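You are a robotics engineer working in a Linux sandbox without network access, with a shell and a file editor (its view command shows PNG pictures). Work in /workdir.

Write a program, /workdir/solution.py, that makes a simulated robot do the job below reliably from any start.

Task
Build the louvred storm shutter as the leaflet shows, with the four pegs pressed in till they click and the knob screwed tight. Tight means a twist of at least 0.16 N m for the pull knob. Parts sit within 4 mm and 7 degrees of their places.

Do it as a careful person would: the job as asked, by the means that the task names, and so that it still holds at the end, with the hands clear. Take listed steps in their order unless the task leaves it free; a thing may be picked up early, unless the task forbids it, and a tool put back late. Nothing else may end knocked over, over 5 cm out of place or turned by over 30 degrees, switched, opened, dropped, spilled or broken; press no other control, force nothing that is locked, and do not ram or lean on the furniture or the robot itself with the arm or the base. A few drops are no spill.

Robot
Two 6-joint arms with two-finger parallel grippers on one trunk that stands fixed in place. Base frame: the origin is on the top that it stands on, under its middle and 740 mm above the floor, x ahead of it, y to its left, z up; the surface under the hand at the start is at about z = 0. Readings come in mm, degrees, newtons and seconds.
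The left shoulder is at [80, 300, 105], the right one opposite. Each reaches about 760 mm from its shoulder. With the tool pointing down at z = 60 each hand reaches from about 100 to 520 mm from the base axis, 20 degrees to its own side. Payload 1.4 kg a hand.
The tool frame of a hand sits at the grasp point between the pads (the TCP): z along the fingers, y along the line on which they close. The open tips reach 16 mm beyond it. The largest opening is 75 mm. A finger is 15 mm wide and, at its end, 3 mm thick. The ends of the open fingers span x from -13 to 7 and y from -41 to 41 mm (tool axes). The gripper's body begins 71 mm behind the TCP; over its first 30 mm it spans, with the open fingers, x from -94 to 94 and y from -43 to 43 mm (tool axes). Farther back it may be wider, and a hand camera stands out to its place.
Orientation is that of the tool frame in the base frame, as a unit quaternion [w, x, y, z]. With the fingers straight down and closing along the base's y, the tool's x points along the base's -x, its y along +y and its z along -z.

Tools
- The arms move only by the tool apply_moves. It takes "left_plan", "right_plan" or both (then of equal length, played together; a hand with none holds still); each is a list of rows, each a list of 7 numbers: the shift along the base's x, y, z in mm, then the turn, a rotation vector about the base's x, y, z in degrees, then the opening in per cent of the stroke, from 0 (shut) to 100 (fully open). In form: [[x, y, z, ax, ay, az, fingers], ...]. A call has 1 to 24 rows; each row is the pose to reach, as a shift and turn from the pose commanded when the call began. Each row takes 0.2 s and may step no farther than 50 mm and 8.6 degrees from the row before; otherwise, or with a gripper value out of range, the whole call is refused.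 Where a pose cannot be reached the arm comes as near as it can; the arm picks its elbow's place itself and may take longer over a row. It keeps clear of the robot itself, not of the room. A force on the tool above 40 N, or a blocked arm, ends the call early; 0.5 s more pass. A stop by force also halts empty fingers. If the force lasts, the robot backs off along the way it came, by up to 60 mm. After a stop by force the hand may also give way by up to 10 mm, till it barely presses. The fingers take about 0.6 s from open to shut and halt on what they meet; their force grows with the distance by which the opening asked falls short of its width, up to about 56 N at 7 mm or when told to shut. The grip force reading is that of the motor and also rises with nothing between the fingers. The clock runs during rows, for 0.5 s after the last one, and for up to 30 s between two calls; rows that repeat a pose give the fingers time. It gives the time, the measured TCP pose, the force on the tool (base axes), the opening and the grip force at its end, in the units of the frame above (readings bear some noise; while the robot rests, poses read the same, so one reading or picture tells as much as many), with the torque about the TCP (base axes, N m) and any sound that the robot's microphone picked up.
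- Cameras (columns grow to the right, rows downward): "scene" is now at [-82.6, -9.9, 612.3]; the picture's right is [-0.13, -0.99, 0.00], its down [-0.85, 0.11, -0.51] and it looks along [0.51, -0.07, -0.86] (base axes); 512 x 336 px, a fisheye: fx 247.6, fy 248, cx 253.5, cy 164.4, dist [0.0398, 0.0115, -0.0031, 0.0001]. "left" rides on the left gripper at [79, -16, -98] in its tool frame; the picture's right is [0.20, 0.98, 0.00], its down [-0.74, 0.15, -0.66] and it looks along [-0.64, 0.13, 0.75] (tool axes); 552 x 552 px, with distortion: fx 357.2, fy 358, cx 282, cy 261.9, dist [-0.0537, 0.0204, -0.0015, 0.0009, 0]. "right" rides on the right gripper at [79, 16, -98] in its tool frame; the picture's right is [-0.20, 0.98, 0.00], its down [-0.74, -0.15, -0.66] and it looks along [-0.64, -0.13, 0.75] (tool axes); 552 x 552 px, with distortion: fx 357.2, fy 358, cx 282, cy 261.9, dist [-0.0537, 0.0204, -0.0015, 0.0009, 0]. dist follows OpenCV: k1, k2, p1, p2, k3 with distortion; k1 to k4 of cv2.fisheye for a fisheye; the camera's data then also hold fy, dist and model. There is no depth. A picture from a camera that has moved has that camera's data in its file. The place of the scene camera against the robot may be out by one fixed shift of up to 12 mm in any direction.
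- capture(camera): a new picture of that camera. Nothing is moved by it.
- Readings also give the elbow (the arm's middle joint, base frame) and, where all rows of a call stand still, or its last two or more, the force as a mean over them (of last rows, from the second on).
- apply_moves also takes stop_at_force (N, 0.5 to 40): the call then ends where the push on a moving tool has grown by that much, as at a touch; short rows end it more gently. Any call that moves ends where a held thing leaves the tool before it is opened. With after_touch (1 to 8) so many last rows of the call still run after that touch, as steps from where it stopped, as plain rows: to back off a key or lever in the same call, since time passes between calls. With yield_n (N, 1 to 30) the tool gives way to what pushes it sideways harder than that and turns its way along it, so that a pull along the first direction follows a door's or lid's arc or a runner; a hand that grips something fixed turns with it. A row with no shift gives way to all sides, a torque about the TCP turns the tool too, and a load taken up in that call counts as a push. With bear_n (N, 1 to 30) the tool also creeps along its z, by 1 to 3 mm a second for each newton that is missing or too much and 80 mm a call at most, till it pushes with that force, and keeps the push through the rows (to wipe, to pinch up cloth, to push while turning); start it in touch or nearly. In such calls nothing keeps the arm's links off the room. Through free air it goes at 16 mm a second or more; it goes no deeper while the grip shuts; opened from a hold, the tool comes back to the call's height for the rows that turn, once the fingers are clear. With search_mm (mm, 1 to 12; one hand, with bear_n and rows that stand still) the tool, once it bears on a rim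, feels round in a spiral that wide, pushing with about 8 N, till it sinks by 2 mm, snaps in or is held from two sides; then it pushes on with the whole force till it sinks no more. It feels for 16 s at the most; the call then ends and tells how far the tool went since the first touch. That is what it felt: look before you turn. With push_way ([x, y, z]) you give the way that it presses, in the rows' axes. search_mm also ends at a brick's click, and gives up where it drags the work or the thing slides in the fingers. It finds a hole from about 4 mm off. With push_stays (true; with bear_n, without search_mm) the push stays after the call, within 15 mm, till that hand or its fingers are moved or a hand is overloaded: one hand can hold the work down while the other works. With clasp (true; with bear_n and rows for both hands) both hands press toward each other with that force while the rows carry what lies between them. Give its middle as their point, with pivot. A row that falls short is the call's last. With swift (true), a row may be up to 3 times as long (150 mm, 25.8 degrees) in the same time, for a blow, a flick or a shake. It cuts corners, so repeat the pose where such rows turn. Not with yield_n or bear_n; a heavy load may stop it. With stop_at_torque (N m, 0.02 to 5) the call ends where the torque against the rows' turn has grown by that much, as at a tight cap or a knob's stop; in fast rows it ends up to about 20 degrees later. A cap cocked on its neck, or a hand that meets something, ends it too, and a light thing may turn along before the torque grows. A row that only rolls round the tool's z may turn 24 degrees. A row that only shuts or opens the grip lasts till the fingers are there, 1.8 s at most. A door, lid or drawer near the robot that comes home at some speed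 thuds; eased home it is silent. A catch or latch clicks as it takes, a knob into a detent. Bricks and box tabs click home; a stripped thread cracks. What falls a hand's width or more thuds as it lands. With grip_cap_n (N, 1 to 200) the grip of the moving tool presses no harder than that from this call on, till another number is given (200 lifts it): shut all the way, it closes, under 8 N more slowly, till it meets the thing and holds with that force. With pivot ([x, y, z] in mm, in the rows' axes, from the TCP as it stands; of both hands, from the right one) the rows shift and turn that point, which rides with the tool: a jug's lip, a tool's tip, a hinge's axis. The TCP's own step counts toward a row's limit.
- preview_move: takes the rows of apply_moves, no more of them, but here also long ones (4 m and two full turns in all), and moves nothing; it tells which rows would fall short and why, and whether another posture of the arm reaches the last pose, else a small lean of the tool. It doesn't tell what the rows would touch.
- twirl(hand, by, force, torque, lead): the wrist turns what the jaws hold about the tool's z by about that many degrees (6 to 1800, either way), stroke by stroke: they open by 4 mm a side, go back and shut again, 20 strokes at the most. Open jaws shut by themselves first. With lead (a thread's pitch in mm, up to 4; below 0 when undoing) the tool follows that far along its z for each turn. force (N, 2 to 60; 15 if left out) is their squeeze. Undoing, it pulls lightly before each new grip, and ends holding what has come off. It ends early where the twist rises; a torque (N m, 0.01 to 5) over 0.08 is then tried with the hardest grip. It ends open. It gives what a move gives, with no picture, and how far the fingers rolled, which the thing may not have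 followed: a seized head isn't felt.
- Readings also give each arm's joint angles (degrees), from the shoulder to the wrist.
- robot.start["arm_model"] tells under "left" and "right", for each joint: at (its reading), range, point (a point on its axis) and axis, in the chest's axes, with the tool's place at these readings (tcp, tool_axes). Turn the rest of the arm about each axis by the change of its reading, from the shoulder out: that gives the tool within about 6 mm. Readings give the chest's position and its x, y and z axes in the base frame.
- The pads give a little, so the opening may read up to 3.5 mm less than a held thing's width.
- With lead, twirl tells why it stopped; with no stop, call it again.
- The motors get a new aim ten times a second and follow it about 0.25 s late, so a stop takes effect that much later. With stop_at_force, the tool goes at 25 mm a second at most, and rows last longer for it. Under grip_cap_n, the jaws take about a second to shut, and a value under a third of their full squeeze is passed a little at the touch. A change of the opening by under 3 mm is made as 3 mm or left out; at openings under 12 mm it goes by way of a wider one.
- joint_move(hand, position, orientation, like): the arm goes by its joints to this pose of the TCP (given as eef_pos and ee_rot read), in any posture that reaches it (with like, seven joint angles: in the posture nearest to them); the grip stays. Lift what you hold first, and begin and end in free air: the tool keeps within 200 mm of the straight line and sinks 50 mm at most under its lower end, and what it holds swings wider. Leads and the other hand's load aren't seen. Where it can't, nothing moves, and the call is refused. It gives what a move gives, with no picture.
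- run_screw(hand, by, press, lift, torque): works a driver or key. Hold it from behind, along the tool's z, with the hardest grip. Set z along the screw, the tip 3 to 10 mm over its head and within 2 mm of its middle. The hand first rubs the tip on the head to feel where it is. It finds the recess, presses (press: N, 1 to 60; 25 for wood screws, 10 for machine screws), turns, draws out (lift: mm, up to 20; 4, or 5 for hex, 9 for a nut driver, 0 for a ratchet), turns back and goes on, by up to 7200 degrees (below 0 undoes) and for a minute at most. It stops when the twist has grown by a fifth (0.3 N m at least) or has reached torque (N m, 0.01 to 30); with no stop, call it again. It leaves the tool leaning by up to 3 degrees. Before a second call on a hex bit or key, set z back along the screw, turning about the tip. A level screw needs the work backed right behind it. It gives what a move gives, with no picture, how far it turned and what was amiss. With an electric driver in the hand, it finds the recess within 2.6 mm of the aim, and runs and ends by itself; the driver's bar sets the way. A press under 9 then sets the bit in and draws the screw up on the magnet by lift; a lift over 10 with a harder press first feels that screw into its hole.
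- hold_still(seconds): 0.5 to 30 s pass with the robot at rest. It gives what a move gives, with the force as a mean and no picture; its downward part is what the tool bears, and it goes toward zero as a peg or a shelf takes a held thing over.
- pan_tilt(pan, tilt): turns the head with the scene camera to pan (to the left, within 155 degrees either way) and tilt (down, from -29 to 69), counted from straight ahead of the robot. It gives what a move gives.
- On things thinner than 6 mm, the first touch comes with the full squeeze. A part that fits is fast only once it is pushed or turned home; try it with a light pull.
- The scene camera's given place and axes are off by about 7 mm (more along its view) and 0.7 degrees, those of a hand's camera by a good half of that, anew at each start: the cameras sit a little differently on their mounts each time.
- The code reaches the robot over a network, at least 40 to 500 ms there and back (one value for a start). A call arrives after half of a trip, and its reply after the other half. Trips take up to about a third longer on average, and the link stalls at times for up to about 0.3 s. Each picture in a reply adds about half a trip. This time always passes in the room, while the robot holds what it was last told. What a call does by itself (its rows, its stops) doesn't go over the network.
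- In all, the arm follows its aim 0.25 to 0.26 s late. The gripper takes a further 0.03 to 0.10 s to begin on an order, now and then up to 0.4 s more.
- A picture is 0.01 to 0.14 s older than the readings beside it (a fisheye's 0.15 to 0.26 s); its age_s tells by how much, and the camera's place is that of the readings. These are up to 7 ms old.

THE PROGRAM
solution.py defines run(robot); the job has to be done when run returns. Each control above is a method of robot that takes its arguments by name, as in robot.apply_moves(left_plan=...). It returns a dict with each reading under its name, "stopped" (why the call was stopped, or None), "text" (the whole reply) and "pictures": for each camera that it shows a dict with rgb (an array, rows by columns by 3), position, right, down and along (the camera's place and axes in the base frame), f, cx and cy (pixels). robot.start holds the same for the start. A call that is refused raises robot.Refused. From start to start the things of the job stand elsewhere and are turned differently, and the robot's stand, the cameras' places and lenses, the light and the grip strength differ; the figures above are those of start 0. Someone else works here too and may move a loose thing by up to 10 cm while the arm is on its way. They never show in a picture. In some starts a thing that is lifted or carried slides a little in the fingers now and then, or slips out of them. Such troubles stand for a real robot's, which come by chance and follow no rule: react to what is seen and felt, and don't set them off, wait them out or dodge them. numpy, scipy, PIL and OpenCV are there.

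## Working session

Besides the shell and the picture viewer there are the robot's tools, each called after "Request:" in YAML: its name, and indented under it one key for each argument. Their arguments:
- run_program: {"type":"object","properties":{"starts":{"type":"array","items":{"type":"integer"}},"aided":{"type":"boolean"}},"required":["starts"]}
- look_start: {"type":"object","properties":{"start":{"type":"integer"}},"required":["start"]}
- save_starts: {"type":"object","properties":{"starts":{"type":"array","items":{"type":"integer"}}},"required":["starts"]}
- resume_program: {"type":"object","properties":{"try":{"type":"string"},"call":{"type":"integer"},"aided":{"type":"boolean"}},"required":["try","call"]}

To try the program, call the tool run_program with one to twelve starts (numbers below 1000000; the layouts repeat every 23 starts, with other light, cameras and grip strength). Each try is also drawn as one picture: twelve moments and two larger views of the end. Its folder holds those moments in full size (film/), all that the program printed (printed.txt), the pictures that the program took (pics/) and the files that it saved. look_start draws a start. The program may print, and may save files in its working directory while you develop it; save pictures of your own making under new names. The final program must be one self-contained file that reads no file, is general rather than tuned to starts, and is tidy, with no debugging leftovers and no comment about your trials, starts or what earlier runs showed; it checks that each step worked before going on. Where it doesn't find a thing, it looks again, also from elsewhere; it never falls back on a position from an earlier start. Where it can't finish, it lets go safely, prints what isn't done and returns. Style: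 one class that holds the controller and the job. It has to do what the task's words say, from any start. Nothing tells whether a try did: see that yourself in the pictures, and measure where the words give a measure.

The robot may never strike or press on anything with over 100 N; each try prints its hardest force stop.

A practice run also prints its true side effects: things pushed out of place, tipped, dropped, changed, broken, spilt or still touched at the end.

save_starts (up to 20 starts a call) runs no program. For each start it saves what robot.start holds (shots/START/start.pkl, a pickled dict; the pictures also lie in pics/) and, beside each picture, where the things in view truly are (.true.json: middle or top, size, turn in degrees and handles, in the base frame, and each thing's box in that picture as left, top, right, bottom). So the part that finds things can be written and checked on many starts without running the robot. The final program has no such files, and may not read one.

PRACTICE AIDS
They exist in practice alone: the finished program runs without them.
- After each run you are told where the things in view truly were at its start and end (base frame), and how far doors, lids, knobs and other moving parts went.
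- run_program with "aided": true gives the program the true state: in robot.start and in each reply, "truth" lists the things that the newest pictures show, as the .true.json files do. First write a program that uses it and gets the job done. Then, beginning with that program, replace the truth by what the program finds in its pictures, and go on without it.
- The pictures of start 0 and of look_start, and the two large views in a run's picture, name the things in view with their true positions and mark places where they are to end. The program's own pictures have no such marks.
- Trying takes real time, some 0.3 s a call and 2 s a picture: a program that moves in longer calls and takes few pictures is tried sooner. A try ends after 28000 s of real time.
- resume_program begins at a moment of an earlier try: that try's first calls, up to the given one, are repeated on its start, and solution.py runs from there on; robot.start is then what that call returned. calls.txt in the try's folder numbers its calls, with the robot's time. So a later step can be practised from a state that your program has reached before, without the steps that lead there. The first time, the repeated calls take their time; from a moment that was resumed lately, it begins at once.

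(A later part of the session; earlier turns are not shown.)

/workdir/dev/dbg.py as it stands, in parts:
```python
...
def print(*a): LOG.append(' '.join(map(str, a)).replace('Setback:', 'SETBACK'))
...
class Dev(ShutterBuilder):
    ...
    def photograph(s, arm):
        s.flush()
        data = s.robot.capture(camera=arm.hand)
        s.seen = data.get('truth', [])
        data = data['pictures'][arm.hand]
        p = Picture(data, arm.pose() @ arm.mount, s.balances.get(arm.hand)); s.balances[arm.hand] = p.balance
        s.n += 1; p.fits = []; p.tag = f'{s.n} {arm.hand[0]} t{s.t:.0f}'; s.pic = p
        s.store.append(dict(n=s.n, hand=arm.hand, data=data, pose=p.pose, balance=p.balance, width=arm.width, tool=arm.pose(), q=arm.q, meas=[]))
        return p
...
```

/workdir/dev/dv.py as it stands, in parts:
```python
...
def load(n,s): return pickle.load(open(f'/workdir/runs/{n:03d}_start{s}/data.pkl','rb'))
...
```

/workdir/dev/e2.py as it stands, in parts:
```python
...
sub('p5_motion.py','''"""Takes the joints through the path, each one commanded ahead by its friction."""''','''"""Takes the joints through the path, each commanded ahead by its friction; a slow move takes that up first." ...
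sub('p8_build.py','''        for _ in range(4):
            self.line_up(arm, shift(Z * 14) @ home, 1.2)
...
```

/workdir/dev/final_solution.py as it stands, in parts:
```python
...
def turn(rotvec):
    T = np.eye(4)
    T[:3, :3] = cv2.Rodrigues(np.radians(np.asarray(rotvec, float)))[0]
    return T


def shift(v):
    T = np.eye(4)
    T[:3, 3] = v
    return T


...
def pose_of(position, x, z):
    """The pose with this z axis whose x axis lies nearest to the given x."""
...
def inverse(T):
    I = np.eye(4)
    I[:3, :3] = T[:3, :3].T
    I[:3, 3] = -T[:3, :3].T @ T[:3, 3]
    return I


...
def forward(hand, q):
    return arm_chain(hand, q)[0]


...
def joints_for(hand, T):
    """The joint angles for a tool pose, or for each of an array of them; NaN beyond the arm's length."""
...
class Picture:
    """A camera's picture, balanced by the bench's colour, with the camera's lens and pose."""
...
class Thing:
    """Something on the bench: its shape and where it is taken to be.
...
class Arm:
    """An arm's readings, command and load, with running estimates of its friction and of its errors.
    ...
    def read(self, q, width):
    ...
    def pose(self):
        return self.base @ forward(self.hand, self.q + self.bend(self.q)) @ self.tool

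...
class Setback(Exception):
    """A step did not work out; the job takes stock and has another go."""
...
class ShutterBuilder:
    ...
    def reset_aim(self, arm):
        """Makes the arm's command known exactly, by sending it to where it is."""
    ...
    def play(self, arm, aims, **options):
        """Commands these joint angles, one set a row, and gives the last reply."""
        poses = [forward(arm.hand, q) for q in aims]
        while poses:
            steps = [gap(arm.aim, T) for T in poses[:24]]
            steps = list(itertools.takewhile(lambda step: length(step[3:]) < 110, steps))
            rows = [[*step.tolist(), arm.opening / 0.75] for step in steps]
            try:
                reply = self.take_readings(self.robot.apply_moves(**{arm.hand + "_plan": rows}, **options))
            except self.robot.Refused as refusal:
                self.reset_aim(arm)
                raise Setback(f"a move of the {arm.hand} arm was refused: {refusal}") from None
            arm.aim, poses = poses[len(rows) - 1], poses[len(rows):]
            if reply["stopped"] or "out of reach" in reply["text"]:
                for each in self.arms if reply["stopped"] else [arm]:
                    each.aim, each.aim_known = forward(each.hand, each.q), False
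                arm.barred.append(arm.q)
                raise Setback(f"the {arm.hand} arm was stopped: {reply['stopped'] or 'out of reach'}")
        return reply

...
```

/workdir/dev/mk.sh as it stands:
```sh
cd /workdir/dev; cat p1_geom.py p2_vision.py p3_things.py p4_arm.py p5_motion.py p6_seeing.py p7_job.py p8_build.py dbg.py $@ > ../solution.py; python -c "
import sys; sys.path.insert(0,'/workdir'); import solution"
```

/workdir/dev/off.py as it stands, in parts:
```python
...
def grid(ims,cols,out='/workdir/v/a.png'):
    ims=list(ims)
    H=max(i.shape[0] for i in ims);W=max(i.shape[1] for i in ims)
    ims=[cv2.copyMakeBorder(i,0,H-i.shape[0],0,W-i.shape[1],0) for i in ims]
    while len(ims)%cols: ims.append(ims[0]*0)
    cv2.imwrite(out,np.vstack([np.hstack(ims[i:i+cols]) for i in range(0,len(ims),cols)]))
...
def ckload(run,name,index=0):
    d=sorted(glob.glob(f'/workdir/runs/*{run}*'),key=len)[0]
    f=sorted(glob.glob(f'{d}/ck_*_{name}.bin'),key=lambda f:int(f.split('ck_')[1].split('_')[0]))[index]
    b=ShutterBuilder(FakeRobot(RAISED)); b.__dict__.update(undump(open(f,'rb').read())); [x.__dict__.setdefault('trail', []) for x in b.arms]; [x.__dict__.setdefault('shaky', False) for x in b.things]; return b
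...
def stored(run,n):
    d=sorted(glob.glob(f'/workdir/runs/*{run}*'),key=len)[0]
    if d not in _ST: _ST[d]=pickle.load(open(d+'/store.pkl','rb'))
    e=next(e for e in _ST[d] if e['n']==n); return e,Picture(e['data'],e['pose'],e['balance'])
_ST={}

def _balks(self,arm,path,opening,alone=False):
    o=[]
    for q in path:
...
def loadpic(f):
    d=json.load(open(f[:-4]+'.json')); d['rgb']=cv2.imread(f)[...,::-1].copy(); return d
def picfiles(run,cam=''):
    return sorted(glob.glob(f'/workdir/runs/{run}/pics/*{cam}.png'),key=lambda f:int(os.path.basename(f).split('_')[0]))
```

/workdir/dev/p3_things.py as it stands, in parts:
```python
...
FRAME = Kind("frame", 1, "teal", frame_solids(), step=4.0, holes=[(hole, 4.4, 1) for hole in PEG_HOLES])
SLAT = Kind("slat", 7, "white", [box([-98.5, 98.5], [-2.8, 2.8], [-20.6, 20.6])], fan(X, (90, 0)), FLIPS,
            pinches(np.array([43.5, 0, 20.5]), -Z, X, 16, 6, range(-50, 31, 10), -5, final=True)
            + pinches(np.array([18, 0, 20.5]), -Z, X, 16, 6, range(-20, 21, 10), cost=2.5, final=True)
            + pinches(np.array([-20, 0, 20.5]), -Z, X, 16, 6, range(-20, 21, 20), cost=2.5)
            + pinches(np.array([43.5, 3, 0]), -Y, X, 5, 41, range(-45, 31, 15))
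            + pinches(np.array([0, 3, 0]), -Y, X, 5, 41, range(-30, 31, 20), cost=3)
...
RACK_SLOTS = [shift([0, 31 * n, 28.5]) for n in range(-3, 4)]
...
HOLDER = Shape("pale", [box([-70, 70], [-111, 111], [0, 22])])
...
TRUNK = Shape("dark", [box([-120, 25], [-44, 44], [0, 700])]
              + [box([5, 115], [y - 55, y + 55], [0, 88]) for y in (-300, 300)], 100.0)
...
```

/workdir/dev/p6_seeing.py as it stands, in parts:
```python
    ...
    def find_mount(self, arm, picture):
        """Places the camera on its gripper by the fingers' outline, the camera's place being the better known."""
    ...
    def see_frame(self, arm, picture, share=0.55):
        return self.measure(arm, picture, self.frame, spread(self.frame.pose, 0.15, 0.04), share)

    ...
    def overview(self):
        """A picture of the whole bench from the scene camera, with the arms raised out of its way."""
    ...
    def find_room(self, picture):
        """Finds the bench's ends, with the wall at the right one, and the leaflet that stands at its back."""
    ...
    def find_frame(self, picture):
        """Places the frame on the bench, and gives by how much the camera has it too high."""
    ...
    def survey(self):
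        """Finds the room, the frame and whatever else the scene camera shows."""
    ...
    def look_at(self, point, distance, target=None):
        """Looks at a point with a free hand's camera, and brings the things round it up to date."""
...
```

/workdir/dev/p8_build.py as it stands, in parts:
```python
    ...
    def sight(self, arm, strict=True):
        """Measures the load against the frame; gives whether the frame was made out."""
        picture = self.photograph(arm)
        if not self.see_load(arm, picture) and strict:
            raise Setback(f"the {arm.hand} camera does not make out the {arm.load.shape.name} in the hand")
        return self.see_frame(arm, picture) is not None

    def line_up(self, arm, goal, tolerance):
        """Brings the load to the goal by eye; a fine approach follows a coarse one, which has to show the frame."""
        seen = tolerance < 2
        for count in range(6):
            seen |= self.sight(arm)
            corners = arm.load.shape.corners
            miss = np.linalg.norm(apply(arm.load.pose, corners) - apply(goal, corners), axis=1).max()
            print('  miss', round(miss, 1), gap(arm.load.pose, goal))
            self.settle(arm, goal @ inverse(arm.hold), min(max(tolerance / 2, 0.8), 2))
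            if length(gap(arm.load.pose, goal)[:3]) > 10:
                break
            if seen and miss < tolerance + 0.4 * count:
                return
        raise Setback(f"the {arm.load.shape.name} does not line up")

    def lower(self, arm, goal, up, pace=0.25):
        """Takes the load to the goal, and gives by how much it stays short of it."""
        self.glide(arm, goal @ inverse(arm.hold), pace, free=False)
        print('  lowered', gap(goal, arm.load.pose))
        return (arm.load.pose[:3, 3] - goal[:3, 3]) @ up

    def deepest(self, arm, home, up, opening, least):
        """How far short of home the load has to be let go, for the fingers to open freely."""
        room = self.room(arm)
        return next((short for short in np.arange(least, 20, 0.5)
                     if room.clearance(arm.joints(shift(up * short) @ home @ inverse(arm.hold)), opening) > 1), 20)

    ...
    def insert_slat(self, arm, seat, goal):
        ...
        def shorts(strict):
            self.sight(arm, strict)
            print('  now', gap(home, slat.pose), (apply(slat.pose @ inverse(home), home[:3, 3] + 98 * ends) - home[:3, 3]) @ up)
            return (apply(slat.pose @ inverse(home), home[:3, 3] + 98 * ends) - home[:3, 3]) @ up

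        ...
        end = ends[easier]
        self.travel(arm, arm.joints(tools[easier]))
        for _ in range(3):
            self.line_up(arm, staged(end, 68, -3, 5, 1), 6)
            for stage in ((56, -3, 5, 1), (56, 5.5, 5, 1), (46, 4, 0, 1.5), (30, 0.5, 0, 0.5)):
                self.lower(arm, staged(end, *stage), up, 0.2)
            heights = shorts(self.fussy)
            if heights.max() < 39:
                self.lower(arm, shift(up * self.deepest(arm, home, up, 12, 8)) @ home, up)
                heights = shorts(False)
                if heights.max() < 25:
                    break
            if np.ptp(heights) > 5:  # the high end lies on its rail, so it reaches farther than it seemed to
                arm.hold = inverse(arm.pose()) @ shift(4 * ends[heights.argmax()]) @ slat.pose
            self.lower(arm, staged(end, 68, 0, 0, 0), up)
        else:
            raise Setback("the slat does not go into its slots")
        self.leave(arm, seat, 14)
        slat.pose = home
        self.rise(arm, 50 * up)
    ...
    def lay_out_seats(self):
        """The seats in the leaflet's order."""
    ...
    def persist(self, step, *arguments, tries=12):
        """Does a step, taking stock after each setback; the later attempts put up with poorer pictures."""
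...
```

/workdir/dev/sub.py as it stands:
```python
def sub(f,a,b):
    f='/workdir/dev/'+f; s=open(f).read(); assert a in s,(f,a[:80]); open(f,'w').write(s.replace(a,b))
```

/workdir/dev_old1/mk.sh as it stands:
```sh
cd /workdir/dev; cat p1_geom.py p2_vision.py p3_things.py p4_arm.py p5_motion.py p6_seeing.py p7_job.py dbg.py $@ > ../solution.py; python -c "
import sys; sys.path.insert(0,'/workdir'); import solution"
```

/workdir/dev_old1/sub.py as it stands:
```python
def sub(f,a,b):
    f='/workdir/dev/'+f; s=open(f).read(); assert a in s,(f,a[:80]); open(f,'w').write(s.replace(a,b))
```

```bash
cd /workdir/dev; cat > e.py <<'E'
from sub import sub
sub('p8_build.py','''                self.lower(arm, shift(up * self.deepest(arm, home, up, 12, 8)) @ home, up)
                heights = shorts(False)
                if heights.max() < 25:
''','''                least = self.deepest(arm, home, up, 12, 8)
                self.lower(arm, shift(up * least) @ home, up)
                heights = shorts(False)
                print('  least', least)
                if heights.max() < least + 10:
''')
sub('dbg.py','''hand=arm.hand, data=data, pose''','''hand=arm.hand, data={k: v for k, v in data.items() if k != 'rgb'}, pose''')
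sub('off.py','''    e=next(e for e in _ST[d] if e['n']==n); return''','''    e=next(e for e in _ST[d] if e['n']==n)
    if 'rgb' not in e['data']:
        for f in picfiles(os.path.basename(d),e['hand']):
            if np.allclose(json.load(open(f[:-4]+'.json'))['position'],e['data']['position'],atol=.011) and not os.path.basename(f).startswith('000'): e['data']['rgb']=loadpic(f)['rgb']
    return''')
E
python e.py; ls ../runs/059_start173/pics | grep png | sort -n | tail -150 | sed 's/.png//; s/_right/r/; s/_left/l/' | tr '\n' ' '
```

```text
957r 959r 972r 984r 988r 1003r 1005r 1012r 1038r 1040r 1041r 1042r 1049r 1056r 1057r 1060r 1065r 1066r 1069r 1079r 1082r 1087r 1088r 1101r 1110r 1116l 1235r 1237r 1250r 1269r 1273r 1280r 1282r 1291r 1306r 1309r 1310r 1311r 1319r 1323r 1326r 1337r 1343r 1355r 1363r 1372r 1379r 1391r 1398r 1401r 1438l 1439l 1453l 1459r 1578r 1580r 1587r 1610r 1614r 1627r 1629r 1634r 1656r 1658r 1659r 1660r 1661r 1662r 1684r 1687r 1688r 1689r 1690r 1691r 1712r 1714r 1715r 1716r 1717r 1718r 1728r 1733r 1751r 1753r 1759r 1781r 1784r 1785r 1786r 1787r 1788r 1809r 1811r 1813r 1814r 1815r 1816r 1837r 1839r 1840r 1841r 1842r 1843r 1852r 1855r 1865r 1867r 1872r 1894r 1896r 1897r 1898r 1902r 1909r 1913r 1938r 1939r 1953r 1961_scene 1965r 1969r 1996r 1998r 2005r 2146r 2150r 2297l 2299l 2311l 2707l 2711l 2714l 2716l 2720l 2724l 2726l 2727l 2731l 2736l 2745l 2750l 2760l 2770l 2781l 2790l 2799l 2808l 2818l 2828l 2837l 
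```

View /workdir/runs/059_start173/film.png

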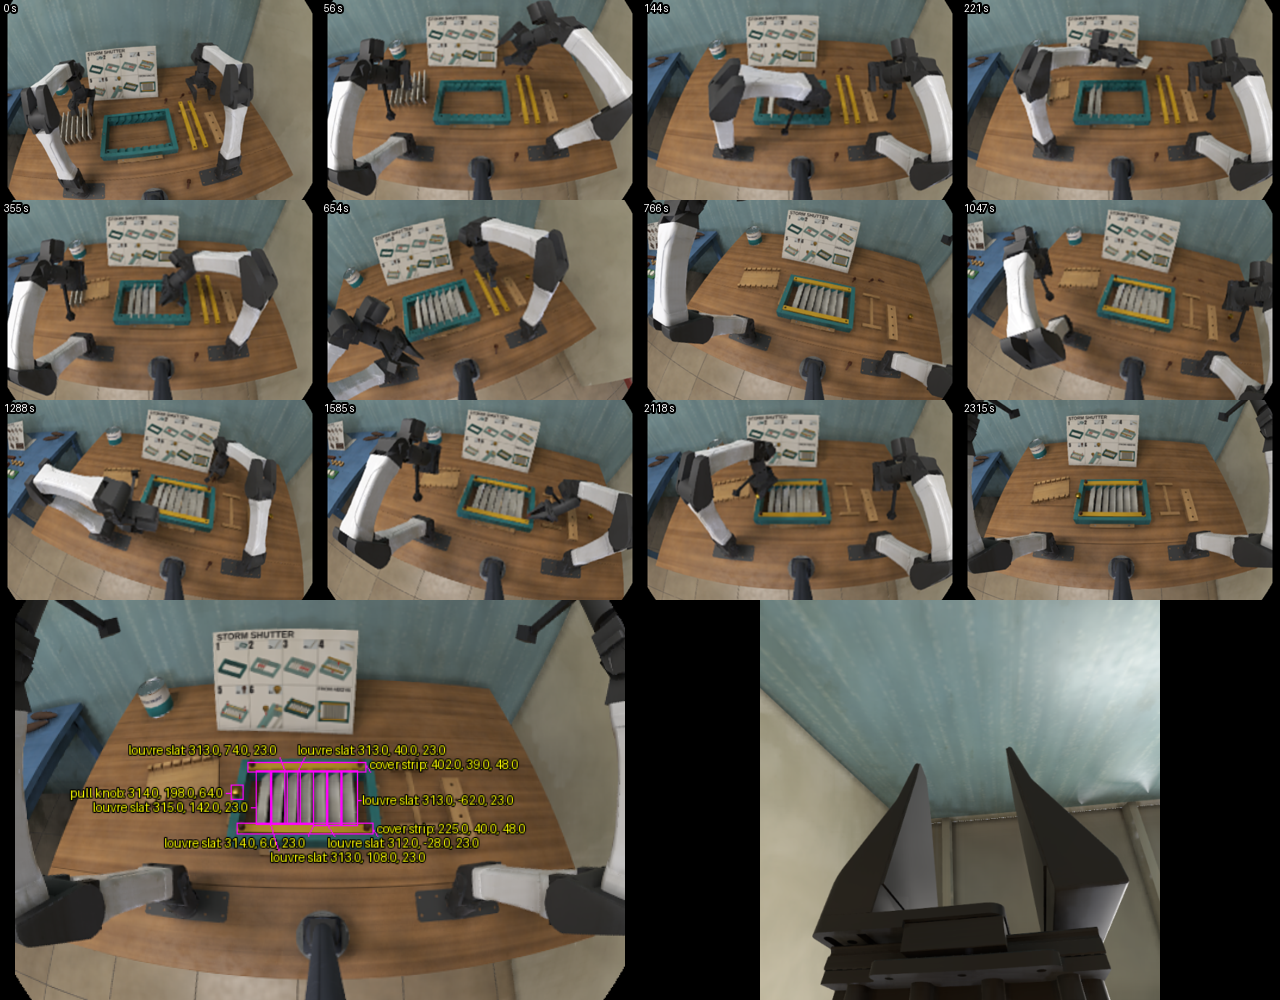

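```bash
cd /workdir/dev; python - <<'E'
import cv2,numpy as np
ims=[]
for n in (1656,1662,1684,1712,1781,1837,1894,1898):
    im=cv2.imread(f'/workdir/runs/059_start173/pics/{n}_right.png')[::-1,::-1].copy(); im=cv2.resize(im,None,fx=.62,fy=.62,interpolation=cv2.INTER_AREA); cv2.putText(im,str(n),(4,18),0,.6,(0,255,255),2); ims.append(im)
cv2.imwrite('/workdir/v/a.png',np.vstack([np.hstack(ims[:4]),np.hstack(ims[4:])]))
E
```

```text
(no output)
```

View /workdir/v/a.png

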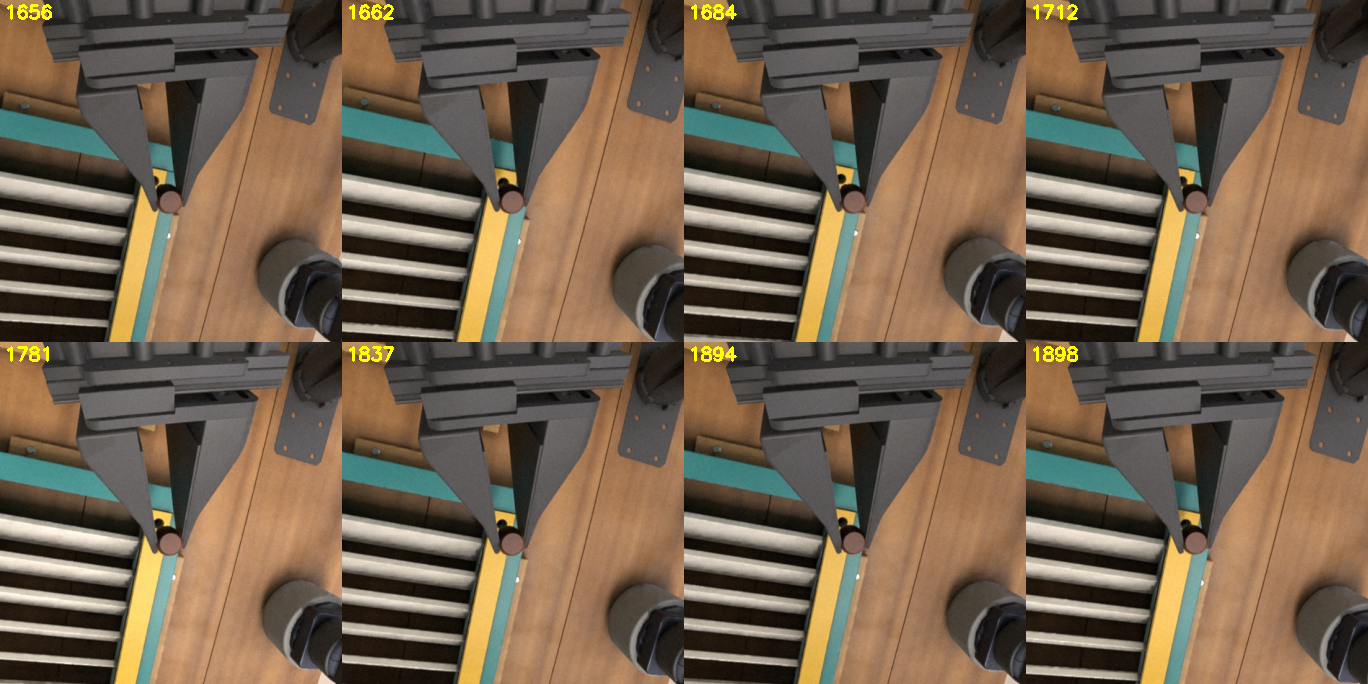

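```bash
cd /workdir/dev; cat > t173.py <<'E'
exec(open('off.py').read())
b=ckload('058_start150','peg4',0); arm=b.arms[1]
def campose(d): return pose_of(d['position'],d['right'],d['along'])
d0=loadpic('/workdir/runs/059_start173/pics/000_right.png')
first=picfiles('059_start173','right')
st=pickle.load(open('/workdir/runs/060_start164/store.pkl','rb')); e=[e for e in st if e['hand']=='right'][-1]
M=inverse(forward('right',e['q']))@campose(e['data'])
new=Arm('right'); b.arms[1]=arm=new; b.balances={}
def pic(f,w):
    d=loadpic(f); arm.read(joints_for('right',campose(d)@inverse(M)),w)
    p=Picture(d,arm.pose()@arm.mount,b.balances.get('right')); b.balances['right']=p.balance; return p
th=b.things; b.things=[t for t in th if t.shape in (FRAME,TRUNK)]
for i,f in enumerate(first[1:4]):
    p=pic(f,75)
    if i==0: print(b.find_mount(arm,p))
    r=b.see_frame(arm,p); print(f[-14:],r and r.share)
b.things=th
ims=[]
for n in (1309,1310,1319,1401,1656,1658,1659,1662,1684,1712,1781,1837,1894,1896,1897,1898):
    p=pic(f'/workdir/runs/059_start173/pics/{n}_right.png',15)
    f=b.see_frame(arm,p,0.3); print(n,f and (f.count,round(f.share,2)))
    if n in (1656,1781,1898) and f:
        im=np.clip(p.rgb[..., ::-1]*1.2,0,255).astype(np.uint8).copy()
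        for x,g in zip(f.marks[0],f.marks[2]): cv2.circle(im,tuple(np.round(np.clip(x,-999,999)*8).astype(int).tolist()),10,(0,255,0) if g else (0,0,255),-1,cv2.LINE_AA,3)
        ims.append(im[::-1,::-1].copy())
grid(ims,3)
E
python t173.py
```

```text
True
/034_right.png 0.9504249291784702
/038_right.png 0.9602484472049689
/047_right.png 0.8947368421052632
1309 (np.int64(131), np.float64(0.91))
1310 (np.int64(136), np.float64(0.91))
1319 (np.int64(145), np.float64(0.91))
1401 (np.int64(103), np.float64(0.54))
1656 (np.int64(85), np.float64(0.73))
1658 (np.int64(74), np.float64(0.6))
1659 (np.int64(78), np.float64(0.66))
1662 (np.int64(75), np.float64(0.62))
1684 (np.int64(85), np.float64(0.73))
1712 (np.int64(89), np.float64(0.77))
1781 (np.int64(86), np.float64(0.74))
1837 None
1894 (np.int64(84), np.float64(0.74))
1896 (np.int64(43), np.float64(0.37))
1897 (np.int64(72), np.float64(0.61))
1898 (np.int64(72), np.float64(0.65))
```

View /workdir/v/a.png

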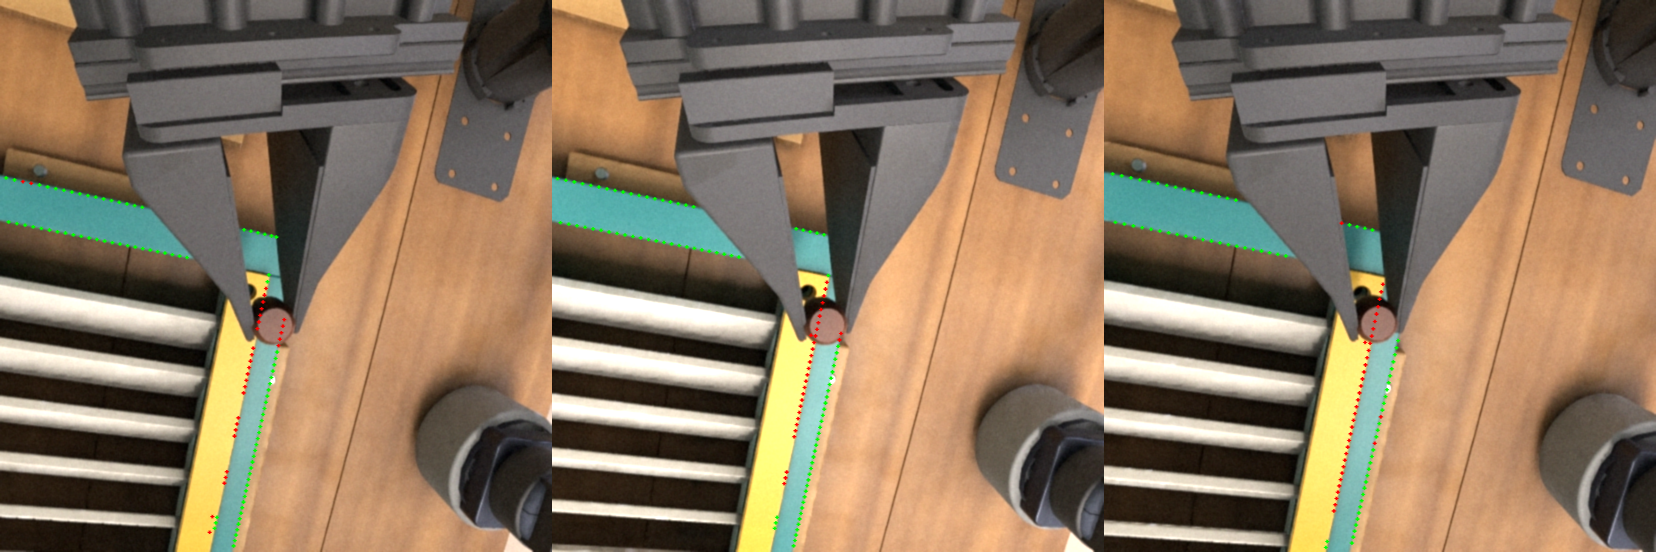

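```bash
cd /workdir/dev; cat > e.py <<'E'
from sub import sub
sub('p8_build.py','''        return self.see_frame(arm, picture) is not None

    def line_up''','''        return self.see_frame(arm, picture, max(0.6 - 0.05 * self.attempt, 0.45)) is not None

    def line_up''')
sub('p8_build.py','''                return
        raise Setback(f"the {arm.load.shape.name} does not line up")''','''                return
        arm.barred.append(arm.q)
        raise Setback(f"the {arm.load.shape.name} does not line up")''')
E
python e.py; cat > x31.py <<'E'
class Dev(Dev):
    def build(s):
        for arm in s.arms: s.reset_aim(arm)
        picture = s.overview(); s.find_room(picture); s.scene_error = s.find_frame(picture); s.lay_out_seats()
        rack = shift([360 + 4, 105 + 13, 0]) @ turn(Z * 7)
        s.slots = [rack @ slot for slot in RACK_SLOTS]
        s.things += [Thing(HOLDER, rack)] + [Thing(SLAT, slot) for slot in s.slots[4:]]
        for arm in s.arms: s.persist(s.calibrate, arm)
        for seat in s.seats[:3]:
            seat.part = Thing(seat.kind, seat.home); seat.part.sure = seat.part.real = seat.done = True; s.things.append(seat.part)
        s.survey(); s.look_at(s.seats[3].home[:3, 3], 280)
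        for seat in s.seats[3:5]: s.persist(s.fill, seat, tries=10)
E
sh mk.sh x31.py
```

```text
(no output)
```

Request:
resume_program:
  try: "059_start164"
  call: 189

```text
start 164: the program ran to its end; ended at 804 s after 187 calls; force stops 0; side effects: none; picture: runs/061_start164/film.png
truly, at the start (base frame, mm): louvre slat middle [350.0, 198.0, 29.0], turned -84.0 degrees; louvre slat middle [353.0, 167.0, 29.0], turned -84.0 degrees; louvre slat middle [357.0, 136.0, 29.0], turned -84.0 degrees; louvre slat middle [360.0, 105.0, 29.0], turned -84.0 degrees; louvre slat middle [364.0, 74.0, 29.0], turned -84.0 degrees; louvre slat middle [367.0, 44.0, 29.0], turned -84.0 degrees; louvre slat middle [371.0, 13.0, 29.0], turned -84.0 degrees; cover strip middle [520.0, -281.0, 6.0], turned -82.0 degrees; cover strip middle [361.0, -545.0, 20.0], turned -1.0 degrees; shutter peg middle [84.0, -520.0, 8.0], turned 175.0 degrees; shutter peg middle [110.0, -451.0, 8.0], turned -53.0 degrees; shutter peg middle [58.0, -653.0, 8.0], turned -26.0 degrees; pull knob middle [433.0, -683.0, 14.0], turned 72.0 degrees; shutter frame middle [313.0, -260.0, 30.0], turned -90.0 degrees; slat holder middle [360.0, 105.0, 11.0], turned -84.0 degrees; bead rest middle [361.0, -518.0, 7.0], turned -91.0 degrees
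truly, at the end (base frame, mm): louvre slat middle [350.0, 198.0, 29.0], turned -84.0 degrees; louvre slat middle [353.0, 167.0, 29.0], turned -84.0 degrees; louvre slat middle [312.0, -293.0, 23.0], turned -90.0 degrees; louvre slat middle [313.0, -259.0, 23.0], turned 90.0 degrees; louvre slat middle [314.0, -225.0, 23.0], turned -90.0 degrees; louvre slat middle [314.0, -191.0, 23.0], turned -90.0 degrees; louvre slat middle [314.0, -157.0, 23.0], turned -90.0 degrees; cover strip middle [520.0, -281.0, 6.0], turned -82.0 degrees; cover strip middle [361.0, -545.0, 20.0], turned -1.0 degrees; shutter peg middle [472.0, -601.0, 8.0], turned -23.0 degrees; shutter peg middle [84.0, -520.0, 8.0], turned 175.0 degrees; shutter peg middle [58.0, -653.0, 8.0], turned -26.0 degrees; shutter frame middle [313.0, -259.0, 30.0], turned -90.0 degrees; bead rest middle [361.0, -518.0, 7.0], turned -91.0 degrees; slat holder middle [360.0, 105.0, 11.0], turned -84.0 degrees; leaflet middle [687.0, -260.0, 133.0], turned -91.0 degrees
ll55
slat 5 t692 call133
END t 803.5
```

```bash
cd /workdir/dev; grep -E "plan|now|least|SETB|^slat|seated" ../runs/061_start164/log.txt | cut -c1-120; rm -f ../runs/04*/store.pkl ../runs/03*/store.pkl ../runs/02*/store.pkl; sh mk.sh
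```

```text
slat 4 t543 call55
  plan @[ 347. -257.]>R28>L5>R4>@[ 324. -254.] t543 1.7s
  plan @[ 349. -266.]>Rh>L5>R4>@[ 324. -254.] t581 1.5s
  plan @[326.  67.]>Lh>R4>@[ 324. -254.] t614 0.1s
  plan @[343. -37.]>Rh>@[ 324. -254.] t654 0.1s
  now [ -1.23 -19.34  22.24   0.5    0.16   0.09] [29.74 29.16]
  now [ 7.57 -4.48  4.62 -0.01  0.23  0.18] [7.   6.01]
  least 8.0
  seated [ 0.    0.19  0.76  1.47  0.01 -0.25]
slat 5 t692 call133
  plan @[360. 150.]>L5>R4>@[ 325. -288.] t700 0.5s
  plan @[356. 149.]>Lh>R9>@[ 325. -288.] t729 0.2s
  plan @[355. -57.]>Rh>@[ 325. -288.] t762 0.1s
  now [  4.19 -19.76  22.6    0.56  -0.81  -0.68] [28.24 31.88]
  now [ 4.18 -6.81  7.49  0.4  -0.93 -0.66] [ 8.22 12.11]
  least 8.0
  seated [-0.    0.07  0.48  1.64 -0.31 -0.05]
```

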